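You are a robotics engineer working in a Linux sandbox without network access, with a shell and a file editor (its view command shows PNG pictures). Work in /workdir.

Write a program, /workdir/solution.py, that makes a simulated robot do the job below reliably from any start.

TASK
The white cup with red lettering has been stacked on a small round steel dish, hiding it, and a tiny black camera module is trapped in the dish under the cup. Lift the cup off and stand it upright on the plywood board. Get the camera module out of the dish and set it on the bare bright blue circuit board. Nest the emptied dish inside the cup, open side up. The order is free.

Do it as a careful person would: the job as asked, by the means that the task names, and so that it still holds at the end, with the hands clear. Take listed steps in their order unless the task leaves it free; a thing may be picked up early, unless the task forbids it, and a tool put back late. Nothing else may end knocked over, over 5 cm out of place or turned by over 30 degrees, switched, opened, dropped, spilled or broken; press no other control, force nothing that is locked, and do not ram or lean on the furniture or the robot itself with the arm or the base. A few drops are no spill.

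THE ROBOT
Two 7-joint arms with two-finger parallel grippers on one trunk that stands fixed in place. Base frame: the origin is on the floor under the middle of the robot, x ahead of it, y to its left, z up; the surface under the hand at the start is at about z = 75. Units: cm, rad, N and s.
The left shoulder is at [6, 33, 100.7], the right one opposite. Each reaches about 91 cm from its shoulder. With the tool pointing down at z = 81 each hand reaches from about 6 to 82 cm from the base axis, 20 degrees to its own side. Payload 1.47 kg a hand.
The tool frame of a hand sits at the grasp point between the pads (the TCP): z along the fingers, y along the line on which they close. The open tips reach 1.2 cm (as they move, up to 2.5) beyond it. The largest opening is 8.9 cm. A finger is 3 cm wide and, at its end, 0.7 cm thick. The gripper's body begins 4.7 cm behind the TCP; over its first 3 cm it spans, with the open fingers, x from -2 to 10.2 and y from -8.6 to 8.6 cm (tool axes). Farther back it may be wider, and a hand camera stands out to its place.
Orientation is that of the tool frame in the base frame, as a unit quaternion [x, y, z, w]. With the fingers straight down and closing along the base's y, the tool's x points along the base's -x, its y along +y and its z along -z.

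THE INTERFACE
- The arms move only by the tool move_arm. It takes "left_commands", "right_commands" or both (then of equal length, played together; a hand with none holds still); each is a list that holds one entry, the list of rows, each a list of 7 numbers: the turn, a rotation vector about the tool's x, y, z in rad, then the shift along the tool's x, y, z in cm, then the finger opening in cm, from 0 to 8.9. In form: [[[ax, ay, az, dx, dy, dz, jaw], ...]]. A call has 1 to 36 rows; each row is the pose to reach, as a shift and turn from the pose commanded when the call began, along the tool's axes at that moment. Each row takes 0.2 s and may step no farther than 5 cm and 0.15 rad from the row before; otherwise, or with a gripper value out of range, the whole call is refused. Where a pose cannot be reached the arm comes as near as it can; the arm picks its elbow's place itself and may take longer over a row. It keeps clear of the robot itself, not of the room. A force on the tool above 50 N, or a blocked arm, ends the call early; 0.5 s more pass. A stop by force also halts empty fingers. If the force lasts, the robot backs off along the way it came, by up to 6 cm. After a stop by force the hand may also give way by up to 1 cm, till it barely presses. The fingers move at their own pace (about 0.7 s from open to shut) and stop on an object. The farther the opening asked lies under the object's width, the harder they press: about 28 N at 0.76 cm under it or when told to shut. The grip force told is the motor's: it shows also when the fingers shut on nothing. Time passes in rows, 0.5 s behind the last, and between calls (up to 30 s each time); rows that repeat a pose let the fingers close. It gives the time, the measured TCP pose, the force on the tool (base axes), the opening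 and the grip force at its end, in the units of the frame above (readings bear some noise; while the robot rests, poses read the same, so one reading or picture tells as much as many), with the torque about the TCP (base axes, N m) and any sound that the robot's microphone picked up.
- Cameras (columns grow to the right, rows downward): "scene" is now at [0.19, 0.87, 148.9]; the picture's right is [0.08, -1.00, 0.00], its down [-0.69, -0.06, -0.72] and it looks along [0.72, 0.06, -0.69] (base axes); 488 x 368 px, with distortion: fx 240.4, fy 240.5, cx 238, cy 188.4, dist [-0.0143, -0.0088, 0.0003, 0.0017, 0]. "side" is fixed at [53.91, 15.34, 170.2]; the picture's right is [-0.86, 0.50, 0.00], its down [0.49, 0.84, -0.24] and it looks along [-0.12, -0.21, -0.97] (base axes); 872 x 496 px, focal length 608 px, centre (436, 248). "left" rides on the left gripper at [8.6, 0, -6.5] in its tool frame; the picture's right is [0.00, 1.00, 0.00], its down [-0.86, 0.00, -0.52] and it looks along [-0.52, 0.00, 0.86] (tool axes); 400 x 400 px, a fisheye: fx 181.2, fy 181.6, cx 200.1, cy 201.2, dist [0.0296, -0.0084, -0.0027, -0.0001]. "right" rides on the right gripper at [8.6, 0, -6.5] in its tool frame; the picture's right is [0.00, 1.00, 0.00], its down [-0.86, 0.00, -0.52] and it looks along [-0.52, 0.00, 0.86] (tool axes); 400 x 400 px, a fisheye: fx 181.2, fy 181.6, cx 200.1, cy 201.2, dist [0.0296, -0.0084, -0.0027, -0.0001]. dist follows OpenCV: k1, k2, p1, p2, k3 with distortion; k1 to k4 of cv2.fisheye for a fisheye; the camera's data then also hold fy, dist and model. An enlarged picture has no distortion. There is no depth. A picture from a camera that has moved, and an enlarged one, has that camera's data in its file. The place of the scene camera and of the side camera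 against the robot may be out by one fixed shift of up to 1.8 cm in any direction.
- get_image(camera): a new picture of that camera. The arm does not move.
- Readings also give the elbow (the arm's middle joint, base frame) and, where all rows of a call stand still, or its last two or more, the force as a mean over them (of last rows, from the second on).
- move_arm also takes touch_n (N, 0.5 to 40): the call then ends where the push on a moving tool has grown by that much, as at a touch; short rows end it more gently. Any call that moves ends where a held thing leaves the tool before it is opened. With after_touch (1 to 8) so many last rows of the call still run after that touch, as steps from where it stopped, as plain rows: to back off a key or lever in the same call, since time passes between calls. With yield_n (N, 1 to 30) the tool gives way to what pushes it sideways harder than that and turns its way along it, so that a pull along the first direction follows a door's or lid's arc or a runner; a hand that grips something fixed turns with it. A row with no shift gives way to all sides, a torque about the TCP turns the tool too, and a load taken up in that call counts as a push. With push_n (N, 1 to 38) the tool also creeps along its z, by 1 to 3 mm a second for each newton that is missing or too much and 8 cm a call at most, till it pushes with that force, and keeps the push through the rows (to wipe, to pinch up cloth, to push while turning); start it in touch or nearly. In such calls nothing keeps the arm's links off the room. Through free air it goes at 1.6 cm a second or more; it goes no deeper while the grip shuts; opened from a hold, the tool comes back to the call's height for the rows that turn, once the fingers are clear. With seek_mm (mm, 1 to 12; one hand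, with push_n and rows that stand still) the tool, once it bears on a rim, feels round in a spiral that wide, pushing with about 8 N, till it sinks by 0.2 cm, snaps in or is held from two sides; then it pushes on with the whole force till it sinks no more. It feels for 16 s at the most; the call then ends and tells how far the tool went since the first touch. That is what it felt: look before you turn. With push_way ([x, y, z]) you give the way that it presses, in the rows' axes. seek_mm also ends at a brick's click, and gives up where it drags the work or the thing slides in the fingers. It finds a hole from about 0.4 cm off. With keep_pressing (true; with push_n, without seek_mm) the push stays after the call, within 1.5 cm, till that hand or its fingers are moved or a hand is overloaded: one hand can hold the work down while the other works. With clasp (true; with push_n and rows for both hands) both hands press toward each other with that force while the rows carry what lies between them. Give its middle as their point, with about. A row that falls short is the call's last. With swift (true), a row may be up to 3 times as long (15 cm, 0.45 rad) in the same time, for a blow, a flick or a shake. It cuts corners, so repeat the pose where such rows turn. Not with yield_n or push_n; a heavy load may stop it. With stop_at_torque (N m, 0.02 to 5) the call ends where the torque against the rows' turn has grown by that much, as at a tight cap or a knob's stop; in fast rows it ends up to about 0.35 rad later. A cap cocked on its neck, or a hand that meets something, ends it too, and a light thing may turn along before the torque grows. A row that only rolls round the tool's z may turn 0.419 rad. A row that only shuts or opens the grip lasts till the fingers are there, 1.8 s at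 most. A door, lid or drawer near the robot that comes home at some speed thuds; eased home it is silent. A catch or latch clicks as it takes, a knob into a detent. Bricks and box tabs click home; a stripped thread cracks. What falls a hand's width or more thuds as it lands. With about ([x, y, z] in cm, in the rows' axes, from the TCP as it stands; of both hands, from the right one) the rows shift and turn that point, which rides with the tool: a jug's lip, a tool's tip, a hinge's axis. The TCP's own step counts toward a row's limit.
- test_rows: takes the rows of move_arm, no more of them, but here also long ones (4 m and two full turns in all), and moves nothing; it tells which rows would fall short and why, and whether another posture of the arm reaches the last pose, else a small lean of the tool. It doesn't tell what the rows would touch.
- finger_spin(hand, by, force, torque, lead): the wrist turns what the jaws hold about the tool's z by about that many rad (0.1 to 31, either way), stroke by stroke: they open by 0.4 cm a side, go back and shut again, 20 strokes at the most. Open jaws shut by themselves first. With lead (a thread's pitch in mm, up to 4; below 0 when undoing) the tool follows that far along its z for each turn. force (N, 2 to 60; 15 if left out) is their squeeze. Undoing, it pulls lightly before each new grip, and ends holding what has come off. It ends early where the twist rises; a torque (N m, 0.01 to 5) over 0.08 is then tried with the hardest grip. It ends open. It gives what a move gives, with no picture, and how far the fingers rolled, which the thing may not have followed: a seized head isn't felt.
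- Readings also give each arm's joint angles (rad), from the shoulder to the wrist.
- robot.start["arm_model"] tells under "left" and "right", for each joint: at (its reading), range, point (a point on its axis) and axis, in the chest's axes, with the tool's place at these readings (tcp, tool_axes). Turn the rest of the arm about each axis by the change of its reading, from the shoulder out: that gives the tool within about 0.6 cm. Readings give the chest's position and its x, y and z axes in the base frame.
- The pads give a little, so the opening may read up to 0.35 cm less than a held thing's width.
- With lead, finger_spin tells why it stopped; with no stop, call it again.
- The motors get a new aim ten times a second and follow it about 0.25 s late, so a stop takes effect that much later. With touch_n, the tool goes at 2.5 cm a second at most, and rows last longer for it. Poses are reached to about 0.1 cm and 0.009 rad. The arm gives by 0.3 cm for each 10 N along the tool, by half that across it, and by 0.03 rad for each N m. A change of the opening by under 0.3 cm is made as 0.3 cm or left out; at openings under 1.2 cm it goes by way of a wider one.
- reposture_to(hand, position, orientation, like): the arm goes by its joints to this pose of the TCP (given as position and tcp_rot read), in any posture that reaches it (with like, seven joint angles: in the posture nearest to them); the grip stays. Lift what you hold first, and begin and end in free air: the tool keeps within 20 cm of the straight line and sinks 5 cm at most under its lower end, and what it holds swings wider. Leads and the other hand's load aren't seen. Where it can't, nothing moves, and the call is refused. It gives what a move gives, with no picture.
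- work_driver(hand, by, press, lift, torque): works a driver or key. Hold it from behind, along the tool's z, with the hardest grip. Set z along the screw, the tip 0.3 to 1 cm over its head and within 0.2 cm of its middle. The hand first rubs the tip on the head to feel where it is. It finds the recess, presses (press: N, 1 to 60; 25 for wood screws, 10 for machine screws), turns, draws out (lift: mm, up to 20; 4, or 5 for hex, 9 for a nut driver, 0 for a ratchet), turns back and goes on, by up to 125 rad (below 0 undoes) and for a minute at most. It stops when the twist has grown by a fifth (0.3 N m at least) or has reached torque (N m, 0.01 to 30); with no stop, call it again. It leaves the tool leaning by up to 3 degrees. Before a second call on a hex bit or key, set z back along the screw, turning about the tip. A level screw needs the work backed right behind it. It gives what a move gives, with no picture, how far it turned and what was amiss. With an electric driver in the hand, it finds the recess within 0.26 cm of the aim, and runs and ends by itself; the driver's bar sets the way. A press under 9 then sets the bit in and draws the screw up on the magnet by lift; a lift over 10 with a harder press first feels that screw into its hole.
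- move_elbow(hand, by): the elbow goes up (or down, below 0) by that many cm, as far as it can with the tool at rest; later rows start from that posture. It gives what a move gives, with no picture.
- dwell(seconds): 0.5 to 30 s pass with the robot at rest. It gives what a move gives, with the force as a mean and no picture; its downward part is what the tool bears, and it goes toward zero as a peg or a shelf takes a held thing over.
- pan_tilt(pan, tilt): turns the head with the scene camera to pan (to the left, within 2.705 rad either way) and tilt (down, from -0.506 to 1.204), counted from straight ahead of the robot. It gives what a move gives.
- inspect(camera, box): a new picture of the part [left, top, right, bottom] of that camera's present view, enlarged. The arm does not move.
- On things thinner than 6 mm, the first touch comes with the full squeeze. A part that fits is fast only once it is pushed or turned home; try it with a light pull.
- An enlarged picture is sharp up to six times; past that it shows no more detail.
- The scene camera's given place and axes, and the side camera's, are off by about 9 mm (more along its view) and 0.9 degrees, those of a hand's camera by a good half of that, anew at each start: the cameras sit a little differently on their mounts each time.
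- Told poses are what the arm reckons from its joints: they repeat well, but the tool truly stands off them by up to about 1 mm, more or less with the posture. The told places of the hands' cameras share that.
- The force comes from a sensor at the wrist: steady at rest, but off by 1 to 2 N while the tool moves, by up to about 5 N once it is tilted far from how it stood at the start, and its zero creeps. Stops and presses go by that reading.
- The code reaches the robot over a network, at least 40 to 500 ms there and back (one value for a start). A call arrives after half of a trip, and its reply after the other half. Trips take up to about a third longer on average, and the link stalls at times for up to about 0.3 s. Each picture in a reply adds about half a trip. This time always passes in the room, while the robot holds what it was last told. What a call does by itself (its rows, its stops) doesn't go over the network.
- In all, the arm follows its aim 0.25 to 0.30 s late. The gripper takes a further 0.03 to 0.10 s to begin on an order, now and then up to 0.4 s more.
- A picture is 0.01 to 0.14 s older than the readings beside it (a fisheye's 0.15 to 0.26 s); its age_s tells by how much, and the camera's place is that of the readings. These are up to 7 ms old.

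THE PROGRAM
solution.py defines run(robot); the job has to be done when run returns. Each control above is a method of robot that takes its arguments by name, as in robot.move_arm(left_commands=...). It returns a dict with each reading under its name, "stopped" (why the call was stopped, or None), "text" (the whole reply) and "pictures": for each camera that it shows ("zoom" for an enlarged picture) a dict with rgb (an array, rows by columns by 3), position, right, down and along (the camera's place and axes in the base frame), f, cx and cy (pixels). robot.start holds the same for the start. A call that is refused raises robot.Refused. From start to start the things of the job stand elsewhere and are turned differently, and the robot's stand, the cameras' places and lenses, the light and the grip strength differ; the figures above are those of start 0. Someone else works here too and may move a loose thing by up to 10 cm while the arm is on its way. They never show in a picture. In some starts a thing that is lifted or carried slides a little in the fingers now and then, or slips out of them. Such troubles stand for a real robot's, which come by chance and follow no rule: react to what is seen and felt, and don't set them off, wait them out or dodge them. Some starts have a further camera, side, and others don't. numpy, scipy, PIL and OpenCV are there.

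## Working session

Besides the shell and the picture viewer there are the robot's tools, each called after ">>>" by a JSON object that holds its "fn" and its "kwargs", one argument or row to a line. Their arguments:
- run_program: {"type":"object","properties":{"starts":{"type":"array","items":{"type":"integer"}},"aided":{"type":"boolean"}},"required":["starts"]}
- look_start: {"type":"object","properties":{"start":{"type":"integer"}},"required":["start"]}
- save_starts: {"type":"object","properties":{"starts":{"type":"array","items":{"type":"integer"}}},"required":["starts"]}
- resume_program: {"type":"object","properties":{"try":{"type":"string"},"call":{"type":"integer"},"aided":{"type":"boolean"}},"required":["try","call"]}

Start 0 reads:
time_s: 0.0
left_position: [36.03, 15.3, 116.8]
left_tcp_rot: [0.0, 1.0, 0.0, 0.0]
left_ft_force: [0.0, 0.0, 0.0]
left_ft_torque: [0.0, 0.0, 0.0]
left_opening: 8.89
left_grip_force: 0.2
left_joint angles: [1.101, -0.422, -0.403, 1.829, -0.162, 1.702, -2.435]
left_elbow: [4.42, 40.7, 129.4]
right_position: [34.14, -19.23, 114.21]
right_tcp_rot: [0.0, 1.0, 0.0, -0.001]
right_ft_force: [0.0, 0.0, 0.0]
right_ft_torque: [0.0, 0.0, 0.0]
right_opening: 8.89
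right_grip_force: 0.0
right_joint angles: [1.178, -0.609, -0.463, 2.007, -0.26, 1.689, -2.382]
right_elbow: [3.19, -45.81, 127.39]
chest position: [0.0, 0.01, 100.72]
chest axes: [[1.0, 0.0004, 0.0], [-0.0004, 1.0, 0.0], [0.0, 0.0, 1.0]]
head pan, tilt: [0.084, 0.768]
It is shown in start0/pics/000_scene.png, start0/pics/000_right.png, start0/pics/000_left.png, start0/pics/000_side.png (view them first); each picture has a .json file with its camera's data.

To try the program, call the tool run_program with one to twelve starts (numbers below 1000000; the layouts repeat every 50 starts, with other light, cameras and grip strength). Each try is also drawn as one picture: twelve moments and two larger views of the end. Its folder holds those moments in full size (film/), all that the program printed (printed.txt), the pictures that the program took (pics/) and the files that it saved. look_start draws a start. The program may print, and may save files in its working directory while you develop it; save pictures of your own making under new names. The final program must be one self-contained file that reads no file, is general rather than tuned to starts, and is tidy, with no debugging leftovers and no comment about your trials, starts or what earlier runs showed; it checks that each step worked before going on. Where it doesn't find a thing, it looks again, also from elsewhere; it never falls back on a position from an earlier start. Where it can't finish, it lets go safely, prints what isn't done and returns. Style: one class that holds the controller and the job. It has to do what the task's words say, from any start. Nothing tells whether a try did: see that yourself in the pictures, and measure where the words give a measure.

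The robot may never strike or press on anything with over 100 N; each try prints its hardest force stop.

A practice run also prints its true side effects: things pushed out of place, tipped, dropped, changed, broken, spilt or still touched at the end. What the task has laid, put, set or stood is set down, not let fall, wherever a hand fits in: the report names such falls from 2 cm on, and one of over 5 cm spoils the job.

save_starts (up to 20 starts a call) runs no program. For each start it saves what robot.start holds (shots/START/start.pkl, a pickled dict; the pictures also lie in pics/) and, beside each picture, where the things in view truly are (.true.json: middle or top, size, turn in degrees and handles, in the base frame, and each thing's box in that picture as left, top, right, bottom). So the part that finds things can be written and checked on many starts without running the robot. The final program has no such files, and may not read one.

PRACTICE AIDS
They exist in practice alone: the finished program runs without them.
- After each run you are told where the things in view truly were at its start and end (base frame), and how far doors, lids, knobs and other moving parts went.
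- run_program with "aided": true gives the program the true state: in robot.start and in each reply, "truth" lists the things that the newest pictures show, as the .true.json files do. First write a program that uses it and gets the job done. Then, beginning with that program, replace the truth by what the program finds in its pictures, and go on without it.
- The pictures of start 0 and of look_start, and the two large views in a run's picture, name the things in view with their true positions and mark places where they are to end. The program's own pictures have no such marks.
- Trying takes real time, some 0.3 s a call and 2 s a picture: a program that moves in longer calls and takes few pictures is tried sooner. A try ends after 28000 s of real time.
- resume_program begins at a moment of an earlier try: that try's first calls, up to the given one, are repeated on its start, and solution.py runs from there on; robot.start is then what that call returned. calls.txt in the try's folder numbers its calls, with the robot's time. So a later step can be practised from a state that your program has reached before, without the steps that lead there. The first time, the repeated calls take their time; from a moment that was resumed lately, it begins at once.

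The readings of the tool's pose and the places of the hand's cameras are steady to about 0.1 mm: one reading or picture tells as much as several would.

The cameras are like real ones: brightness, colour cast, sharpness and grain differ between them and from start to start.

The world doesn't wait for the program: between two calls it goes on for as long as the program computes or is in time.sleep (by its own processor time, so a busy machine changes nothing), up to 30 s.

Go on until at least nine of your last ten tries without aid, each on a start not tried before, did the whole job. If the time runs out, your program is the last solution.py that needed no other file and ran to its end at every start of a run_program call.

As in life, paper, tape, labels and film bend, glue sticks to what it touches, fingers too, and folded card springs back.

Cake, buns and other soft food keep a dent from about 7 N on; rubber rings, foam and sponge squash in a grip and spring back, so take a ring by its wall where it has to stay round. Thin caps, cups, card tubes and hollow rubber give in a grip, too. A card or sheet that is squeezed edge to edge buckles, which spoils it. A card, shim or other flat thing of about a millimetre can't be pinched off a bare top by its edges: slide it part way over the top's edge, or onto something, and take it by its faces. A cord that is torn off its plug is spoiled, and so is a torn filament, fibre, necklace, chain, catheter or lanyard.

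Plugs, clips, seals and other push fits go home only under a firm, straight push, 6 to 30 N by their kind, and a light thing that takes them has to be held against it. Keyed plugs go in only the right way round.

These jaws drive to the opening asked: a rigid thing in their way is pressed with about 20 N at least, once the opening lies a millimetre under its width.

```bash
cd /workdir; ls -laR . | head -50; cat start0/pics/*.json; nproc; free -g; python3 -c "import cv2, numpy, scipy; print(cv2.__version__, numpy.__version__, scipy.__version__)"; python3 --version; pip list 2>/dev/null
```

```text
.:
total 16
drwxr-xr-x  4 agent agent 4096 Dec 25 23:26 .
drwxr-xr-x 22 root  root  4096 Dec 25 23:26 ..
drwxr-xr-x  2 agent agent 4096 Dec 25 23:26 pics
drwxr-xr-x  3 agent agent 4096 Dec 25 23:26 start0

./pics:
total 8
drwxr-xr-x 2 agent agent 4096 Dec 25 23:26 .
drwxr-xr-x 4 agent agent 4096 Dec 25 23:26 ..

./start0:
total 12
drwxr-xr-x 3 agent agent 4096 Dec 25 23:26 .
drwxr-xr-x 4 agent agent 4096 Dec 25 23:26 ..
drwxr-xr-x 2 agent agent 4096 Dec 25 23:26 pics

./start0/pics:
total 1572
drwxr-xr-x 2 agent agent   4096 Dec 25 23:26 .
drwxr-xr-x 3 agent agent   4096 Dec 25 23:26 ..
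-rw-r--r-- 1 agent agent    272 Jan  1  1970 000_left.json
-rw-r--r-- 1 agent agent 235413 Jan  1  1970 000_left.png
-rw-r--r-- 1 agent agent    270 Jan  1  1970 000_right.json
-rw-r--r-- 1 agent agent 261618 Jan  1  1970 000_right.png
-rw-r--r-- 1 agent agent    270 Jan  1  1970 000_scene.json
-rw-r--r-- 1 agent agent 272423 Jan  1  1970 000_scene.png
-rw-r--r-- 1 agent agent    195 Jan  1  1970 000_side.json
-rw-r--r-- 1 agent agent 810692 Jan  1  1970 000_side.png
{"position": [27.34, 15.44, 123.26], "right": [-0.0012, 1.0, -0.0001], "down": [0.8557, 0.0011, 0.5175], "along": [0.5175, 0.0005, -0.8557], "f": 181.2, "cx": 200.1, "cy": 201.2, "fy": 181.6, "dist": [0.0296, -0.0084, -0.0027, -0.0001], "model": "fisheye", "age_s": 0.174}{"position": [25.6, -19.28, 120.66], "right": [-0.0016, 1.0, 0.0004], "down": [0.8563, 0.0011, 0.5166], "along": [0.5166, 0.0013, -0.8563], "f": 181.2, "cx": 200.1, "cy": 201.2, "fy": 181.6, "dist": [0.0296, -0.0084, -0.0027, -0.0001], "model": "fisheye", "age_s": 0.23}{"position": [0.19, 0.87, 148.9], "right": [0.0839, -0.9965, 0.0], "down": [-0.6926, -0.0583, -0.719], "along": [0.7164, 0.0603, -0.695], "f": 240.4, "cx": 238.0, "cy": 188.4, "fy": 240.5, "dist": [-0.0143, -0.0088, 0.0003, 0.0017, 0], "model": "radial", "age_s": 0.042}{"position": [53.91, 15.34, 170.2], "right": [-0.8641, 0.5034, 0.0], "down": [0.4883, 0.8381, -0.2434], "along": [-0.1225, -0.2103, -0.9699], "f": 607.9, "cx": 436.0, "cy": 248.0, "age_s": 0.028}2
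               total        used        free      shared  buff/cache   available
Mem:               3           0           3           0           0           3
Swap:              0           0           0
4.12.0 2.3.5 1.16.1
Python 3.13.15
```

View /workdir/start0/pics/000_scene.png

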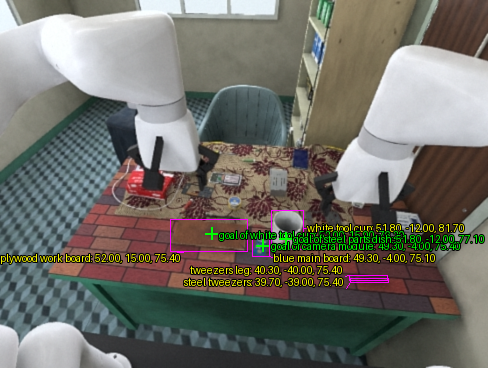

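View /workdir/start0/pics/000_side.png

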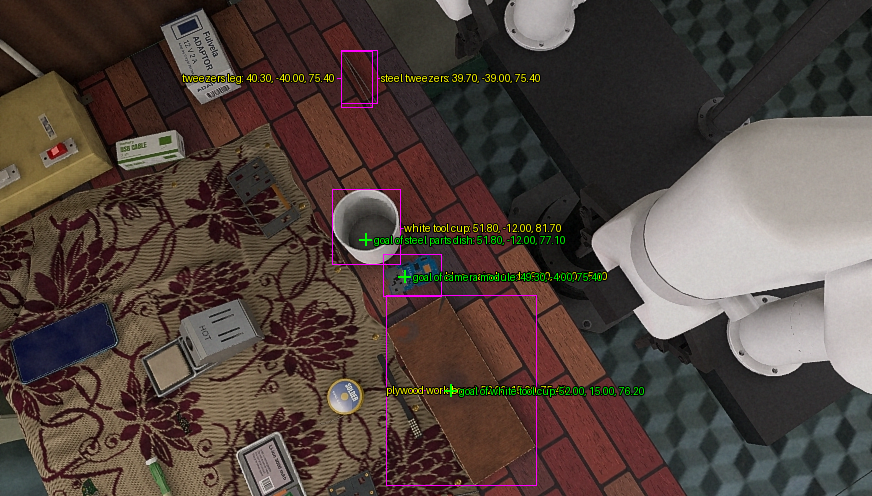

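View /workdir/start0/pics/000_left.png

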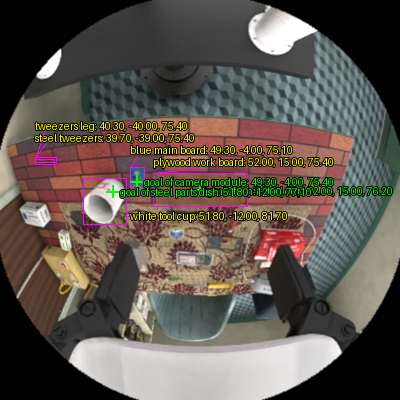

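View /workdir/start0/pics/000_right.png

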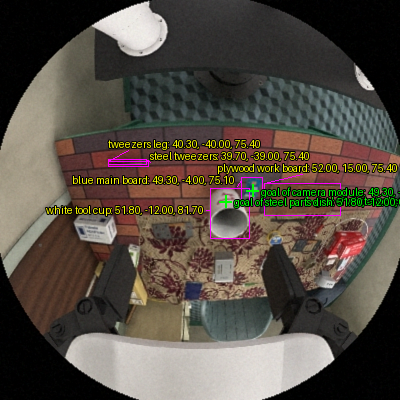

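>>> {"fn": "save_starts", "kwargs": {
  "starts": [0,1,2,3,4,5,6,7,8,9,10,11,12,13,14,15,16,17,18,19]
}}

```text
shots/0: start.pkl, pics/000_scene.true.json, pics/000_right.true.json, pics/000_left.true.json, pics/000_side.true.json
shots/1: start.pkl, pics/000_scene.true.json, pics/000_right.true.json, pics/000_left.true.json, pics/000_side.true.json
shots/2: start.pkl, pics/000_scene.true.json, pics/000_right.true.json, pics/000_left.true.json, pics/000_side.true.json
shots/3: start.pkl, pics/000_scene.true.json, pics/000_right.true.json, pics/000_left.true.json, pics/000_side.true.json
shots/4: start.pkl, pics/000_scene.true.json, pics/000_right.true.json, pics/000_left.true.json, pics/000_side.true.json
shots/5: start.pkl, pics/000_scene.true.json, pics/000_right.true.json, pics/000_left.true.json, pics/000_side.true.json
shots/6: start.pkl, pics/000_scene.true.json, pics/000_right.true.json, pics/000_left.true.json, pics/000_side.true.json
shots/7: start.pkl, pics/000_scene.true.json, pics/000_right.true.json, pics/000_left.true.json, pics/000_side.true.json
shots/8: start.pkl, pics/000_scene.true.json, pics/000_right.true.json, pics/000_left.true.json, pics/000_side.true.json
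shots/9: start.pkl, pics/000_scene.true.json, pics/000_right.true.json, pics/000_left.true.json, pics/000_side.true.json
shots/10: start.pkl, pics/000_scene.true.json, pics/000_right.true.json, pics/000_left.true.json, pics/000_side.true.json
shots/11: start.pkl, pics/000_scene.true.json, pics/000_right.true.json, pics/000_left.true.json, pics/000_side.true.json
shots/12: start.pkl, pics/000_scene.true.json, pics/000_right.true.json, pics/000_left.true.json, pics/000_side.true.json
shots/13: start.pkl, pics/000_scene.true.json, pics/000_right.true.json, pics/000_left.true.json, pics/000_side.true.json
shots/14: start.pkl, pics/000_scene.true.json, pics/000_right.true.json, pics/000_left.true.json, pics/000_side.true.json
shots/15: start.pkl, pics/000_scene.true.json, pics/000_right.true.json, pics/000_left.true.json, pics/000_side.true.json
shots/16: start.pkl, pics/000_scene.true.json, pics/000_right.true.json, pics/000_left.true.json, pics/000_side.true.json
shots/17: start.pkl, pics/000_scene.true.json, pics/000_right.true.json, pics/000_left.true.json, pics/000_side.true.json
shots/18: start.pkl, pics/000_scene.true.json, pics/000_right.true.json, pics/000_left.true.json, pics/000_side.true.json
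shots/19: start.pkl, pics/000_scene.true.json, pics/000_right.true.json, pics/000_left.true.json, pics/000_side.true.json
```

>>> {"fn": "save_starts", "kwargs": {
  "starts": [20,21,22,23,24,25,26,27,28,29,30,31,32,33,34,35,36,37,38,39]
}}

```text
shots/20: start.pkl, pics/000_scene.true.json, pics/000_right.true.json, pics/000_left.true.json, pics/000_side.true.json
shots/21: start.pkl, pics/000_scene.true.json, pics/000_right.true.json, pics/000_left.true.json, pics/000_side.true.json
shots/22: start.pkl, pics/000_scene.true.json, pics/000_right.true.json, pics/000_left.true.json, pics/000_side.true.json
shots/23: start.pkl, pics/000_scene.true.json, pics/000_right.true.json, pics/000_left.true.json, pics/000_side.true.json
shots/24: start.pkl, pics/000_scene.true.json, pics/000_right.true.json, pics/000_left.true.json, pics/000_side.true.json
shots/25: start.pkl, pics/000_scene.true.json, pics/000_right.true.json, pics/000_left.true.json, pics/000_side.true.json
shots/26: start.pkl, pics/000_scene.true.json, pics/000_right.true.json, pics/000_left.true.json, pics/000_side.true.json
shots/27: start.pkl, pics/000_scene.true.json, pics/000_right.true.json, pics/000_left.true.json, pics/000_side.true.json
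shots/28: start.pkl, pics/000_scene.true.json, pics/000_right.true.json, pics/000_left.true.json, pics/000_side.true.json
shots/29: start.pkl, pics/000_scene.true.json, pics/000_right.true.json, pics/000_left.true.json, pics/000_side.true.json
shots/30: start.pkl, pics/000_scene.true.json, pics/000_right.true.json, pics/000_left.true.json, pics/000_side.true.json
shots/31: start.pkl, pics/000_scene.true.json, pics/000_right.true.json, pics/000_left.true.json, pics/000_side.true.json
shots/32: start.pkl, pics/000_scene.true.json, pics/000_right.true.json, pics/000_left.true.json, pics/000_side.true.json
shots/33: start.pkl, pics/000_scene.true.json, pics/000_right.true.json, pics/000_left.true.json, pics/000_side.true.json
shots/34: start.pkl, pics/000_scene.true.json, pics/000_right.true.json, pics/000_left.true.json, pics/000_side.true.json
shots/35: start.pkl, pics/000_scene.true.json, pics/000_right.true.json, pics/000_left.true.json, pics/000_side.true.json
shots/36: start.pkl, pics/000_scene.true.json, pics/000_right.true.json, pics/000_left.true.json, pics/000_side.true.json
shots/37: start.pkl, pics/000_scene.true.json, pics/000_right.true.json, pics/000_left.true.json, pics/000_side.true.json
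shots/38: start.pkl, pics/000_scene.true.json, pics/000_right.true.json, pics/000_left.true.json, pics/000_side.true.json
shots/39: start.pkl, pics/000_scene.true.json, pics/000_right.true.json, pics/000_left.true.json, pics/000_side.true.json
```

```bash
cd /workdir; ls -R shots/0; cat shots/0/pics/000_scene.true.json; echo; cat shots/0/pics/000_side.true.json; echo; python3 -c "
import pickle
d=pickle.load(open('shots/0/start.pkl','rb'))
for k,v in d.items():
    if k=='pictures':
        for c,p in v.items(): print(c,{kk:(vv if kk!='rgb' else vv.shape) for kk,vv in p.items()})
    else: print(k,':',v)
"
```

```text
shots/0:
pics
start.pkl

shots/0/pics:
000_left.json
000_left.png
000_left.true.json
000_right.json
000_right.png
000_right.true.json
000_scene.json
000_scene.png
000_scene.true.json
000_side.json
000_side.png
000_side.true.json
{"time_s": 0.0, "things": [{"name": "white tool cup", "centre": [51.8, -12.0, 81.7], "size": [9.6, 9.4, 10.5], "yaw": 90.0, "tilt": 0, "foot_top_z": [76.4, 86.9], "box": [271, 210, 303, 249]}, {"name": "plywood work board", "centre": [52.0, 15.0, 75.4], "size": [26.6, 10.8, 0.9], "yaw": 90.0, "tilt": 0, "foot_top_z": [75.0, 75.9], "box": [170, 219, 247, 251]}, {"name": "blue main board", "centre": [49.3, -4.0, 75.1], "size": [4.4, 8.4, 0.3], "yaw": -101.0, "tilt": 0, "foot_top_z": [75.0, 75.3], "box": [252, 234, 269, 256]}, {"name": "steel tweezers", "centre": [39.7, -39.0, 75.4], "size": [12.0, 0.6, 0.9], "yaw": 90.0, "tilt": 0, "foot_top_z": [75.0, 75.9], "box": [350, 278, 388, 282]}, {"name": "tweezers leg", "centre": [40.3, -40.0, 75.4], "moves": "turns", "axis": [0.0, 0.0, 1.0], "pivot": [40.0, -45.0, 75.0], "now": -0.0, "shut_open": [0.0, 5.0], "box": [349, 275, 387, 280]}]}
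{"time_s": 0.0, "things": [{"name": "white tool cup", "centre": [51.8, -12.0, 81.7], "size": [9.6, 9.4, 10.5], "yaw": 90.0, "tilt": 0, "foot_top_z": [76.4, 86.9], "box": [332, 189, 400, 264]}, {"name": "plywood work board", "centre": [52.0, 15.0, 75.4], "size": [26.6, 10.8, 0.9], "yaw": 90.0, "tilt": 0, "foot_top_z": [75.0, 75.9], "box": [386, 295, 536, 485]}, {"name": "blue main board", "centre": [49.3, -4.0, 75.1], "size": [4.4, 8.4, 0.3], "yaw": -101.0, "tilt": 0, "foot_top_z": [75.0, 75.3], "box": [383, 254, 441, 296]}, {"name": "steel tweezers", "centre": [39.7, -39.0, 75.4], "size": [12.0, 0.6, 0.9], "yaw": 90.0, "tilt": 0, "foot_top_z": [75.0, 75.9], "box": [341, 50, 377, 103]}, {"name": "tweezers leg", "centre": [40.3, -40.0, 75.4], "moves": "turns", "axis": [0.0, 0.0, 1.0], "pivot": [40.0, -45.0, 75.0], "now": -0.0, "shut_open": [0.0, 5.0], "box": [341, 51, 372, 107]}]}
stopped : None
text : time_s: 0.0
left_position: [36.03, 15.3, 116.8]
left_tcp_rot: [0.0, 1.0, 0.0, 0.0]
left_ft_force: [0.0, 0.0, 0.0]
left_ft_torque: [0.0, 0.0, 0.0]
left_opening: 8.89
left_grip_force: 0.2
left_joint angles: [1.101, -0.422, -0.403, 1.829, -0.162, 1.702, -2.435]
left_elbow: [4.42, 40.7, 129.4]
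right_position: [34.14, -19.23, 114.21]
right_tcp_rot: [0.0, 1.0, 0.0, -0.001]
right_ft_force: [0.0, 0.0, 0.0]
right_ft_torque: [0.0, 0.0, 0.0]
right_opening: 8.89
right_grip_force: 0.0
right_joint angles: [1.178, -0.609, -0.463, 2.007, -0.26, 1.689, -2.382]
right_elbow: [3.19, -45.81, 127.39]
chest position: [0.0, 0.01, 100.72]
chest axes: [[1.0, 0.0004, 0.0], [-0.0004, 1.0, 0.0], [0.0, 0.0, 1.0]]
head pan, tilt: [0.084, 0.768]
time_s : 0.0
left_position : [36.03, 15.3, 116.8]
left_tcp_rot : [0.0, 1.0, 0.0, 0.0]
left_ft_force : [0.0, 0.0, 0.0]
left_ft_torque : [0.0, 0.0, 0.0]
left_opening : 8.89
left_grip_force : 0.2
left_joint angles : [1.101, -0.422, -0.403, 1.829, -0.162, 1.702, -2.435]
left_elbow : [4.42, 40.7, 129.4]
right_position : [34.14, -19.23, 114.21]
right_tcp_rot : [0.0, 1.0, 0.0, -0.001]
right_ft_force : [0.0, 0.0, 0.0]
right_ft_torque : [0.0, 0.0, 0.0]
right_opening : 8.89
right_grip_force : 0.0
right_joint angles : [1.178, -0.609, -0.463, 2.007, -0.26, 1.689, -2.382]
right_elbow : [3.19, -45.81, 127.39]
chest position : [0.0, 0.01, 100.72]
chest axes : [[1.0, 0.0004, 0.0], [-0.0004, 1.0, 0.0], [0.0, 0.0, 1.0]]
head pan, tilt : [0.084, 0.768]
scene {'position': array([  0.19,   0.87, 148.9 ]), 'right': array([ 0.0839, -0.9965,  0.    ]), 'down': array([-0.6926, -0.0583, -0.719 ]), 'along': array([ 0.7164,  0.0603, -0.695 ]), 'f': 240.4, 'cx': 238.0, 'cy': 188.4, 'fy': 240.5, 'dist': array([-0.0143, -0.0088,  0.0003,  0.0017,  0.    ]), 'model': 'radial', 'age_s': 0.042, 'rgb': (368, 488, 3)}
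right {'position': array([ 25.6 , -19.28, 120.66]), 'right': array([-1.6e-03,  1.0e+00,  4.0e-04]), 'down': array([0.8563, 0.0011, 0.5166]), 'along': array([ 0.5166,  0.0013, -0.8563]), 'f': 181.2, 'cx': 200.1, 'cy': 201.2, 'fy': 181.6, 'dist': array([ 0.0296, -0.0084, -0.0027, -0.0001]), 'model': 'fisheye', 'age_s': 0.23, 'rgb': (400, 400, 3)}
left {'position': array([ 27.34,  15.44, 123.26]), 'right': array([-1.2e-03,  1.0e+00, -1.0e-04]), 'down': array([0.8557, 0.0011, 0.5175]), 'along': array([ 5.175e-01,  5.000e-04, -8.557e-01]), 'f': 181.2, 'cx': 200.1, 'cy': 201.2, 'fy': 181.6, 'dist': array([ 0.0296, -0.0084, -0.0027, -0.0001]), 'model': 'fisheye', 'age_s': 0.174, 'rgb': (400, 400, 3)}
side {'position': array([ 53.91,  15.34, 170.2 ]), 'right': array([-0.8641,  0.5034,  0.    ]), 'down': array([ 0.4883,  0.8381, -0.2434]), 'along': array([-0.1225, -0.2103, -0.9699]), 'f': 607.9, 'cx': 436.0, 'cy': 248.0, 'age_s': 0.028, 'rgb': (496, 872, 3)}
arm_model : {'left': {'at': [1.1013, -0.4222, -0.40387, 1.82911, -0.16319, 1.70187, -2.43404], 'range': [[-3.05433, 3.05433], [-2.02458, 2.05949], [-3.05433, 3.05433], [-0.05236, 3.15905], [-3.05433, 3.05433], [-1.65806, 3.10669], [-3.05433, 3.05433]], 'point': [[6.0, 33.0, 0.0], [6.0, 33.0, 0.0], [0.57, 43.71, 26.73], [4.4, 40.71, 28.71], [30.25, 20.24, 40.78], [30.25, 20.24, 40.78], [36.03, 15.3, 31.09]], 'axis': [[0.0, 0.0, -1.0], [0.8918, 0.4525, 0.0], [0.1854, -0.3654, -0.9122], [0.6579, 0.7357, -0.161], [-0.7531, 0.6447, -0.1313], [0.6503, 0.7597, 0.0], [-0.0004, 0.0004, 1.0]], 'slides': [False, False, False, False, False, False, False], 'tcp': [36.03, 15.29, 16.11], 'tool_axes': [[-1.0, 0.0004, -0.0004], [0.0004, 1.0, -0.0004], [0.0004, -0.0004, -1.0]]}, 'right': {'at': [1.17862, -0.60929, -0.46251, 2.00661, -0.25936,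 1.68965, -2.38237], 'range': [[-3.05433, 3.05433], [-2.02458, 2.05949], [-3.05433, 3.05433], [-0.05236, 3.15905], [-3.05433, 3.05433], [-1.65806, 3.10669], [-3.05433, 3.05433]], 'point': [[6.0, -33.0, 0.0], [6.0, -33.0, 0.0], [-0.41, -48.49, 24.03], [3.23, -45.83, 26.72], [28.63, -24.48, 38.2], [28.63, -24.48, 38.2], [34.14, -19.24, 28.49]], 'axis': [[0.0, 0.0, 1.0], [-0.9241, 0.3822, 0.0], [-0.2187, -0.5288, 0.8201], [-0.6871, 0.6802, 0.2554], [0.7204, 0.6834, 0.1181], [-0.6883, 0.7254, 0.0008], [-0.0009, 0.0002, -1.0]], 'slides': [False, False, False, False, False, False, False], 'tcp': [34.13, -19.24, 13.52], 'tool_axes': [[-1.0, 0.0001, 0.0009], [0.0001, 1.0, 0.0002], [-0.0009, 0.0002, -1.0]]}}
```

>>> {"fn": "save_starts", "kwargs": {
  "starts": [40,41,42,43,44,45,46,47,48,49,50,51,52,53,54,55,56,57,58,59]
}}

```text
shots/40: start.pkl, pics/000_scene.true.json, pics/000_right.true.json, pics/000_left.true.json, pics/000_side.true.json
shots/41: start.pkl, pics/000_scene.true.json, pics/000_right.true.json, pics/000_left.true.json, pics/000_side.true.json
shots/42: start.pkl, pics/000_scene.true.json, pics/000_right.true.json, pics/000_left.true.json, pics/000_side.true.json
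shots/43: start.pkl, pics/000_scene.true.json, pics/000_right.true.json, pics/000_left.true.json, pics/000_side.true.json
shots/44: start.pkl, pics/000_scene.true.json, pics/000_right.true.json, pics/000_left.true.json, pics/000_side.true.json
shots/45: start.pkl, pics/000_scene.true.json, pics/000_right.true.json, pics/000_left.true.json, pics/000_side.true.json
shots/46: start.pkl, pics/000_scene.true.json, pics/000_right.true.json, pics/000_left.true.json, pics/000_side.true.json
shots/47: start.pkl, pics/000_scene.true.json, pics/000_right.true.json, pics/000_left.true.json, pics/000_side.true.json
shots/48: start.pkl, pics/000_scene.true.json, pics/000_right.true.json, pics/000_left.true.json, pics/000_side.true.json
shots/49: start.pkl, pics/000_scene.true.json, pics/000_right.true.json, pics/000_left.true.json, pics/000_side.true.json
shots/50: start.pkl, pics/000_scene.true.json, pics/000_right.true.json, pics/000_left.true.json, pics/000_side.true.json
shots/51: start.pkl, pics/000_scene.true.json, pics/000_right.true.json, pics/000_left.true.json, pics/000_side.true.json
shots/52: start.pkl, pics/000_scene.true.json, pics/000_right.true.json, pics/000_left.true.json, pics/000_side.true.json
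shots/53: start.pkl, pics/000_scene.true.json, pics/000_right.true.json, pics/000_left.true.json, pics/000_side.true.json
shots/54: start.pkl, pics/000_scene.true.json, pics/000_right.true.json, pics/000_left.true.json, pics/000_side.true.json
shots/55: start.pkl, pics/000_scene.true.json, pics/000_right.true.json, pics/000_left.true.json, pics/000_side.true.json
shots/56: start.pkl, pics/000_scene.true.json, pics/000_right.true.json, pics/000_left.true.json, pics/000_side.true.json
shots/57: start.pkl, pics/000_scene.true.json, pics/000_right.true.json, pics/000_left.true.json, pics/000_side.true.json
shots/58: start.pkl, pics/000_scene.true.json, pics/000_right.true.json, pics/000_left.true.json, pics/000_side.true.json
shots/59: start.pkl, pics/000_scene.true.json, pics/000_right.true.json, pics/000_left.true.json, pics/000_side.true.json
```

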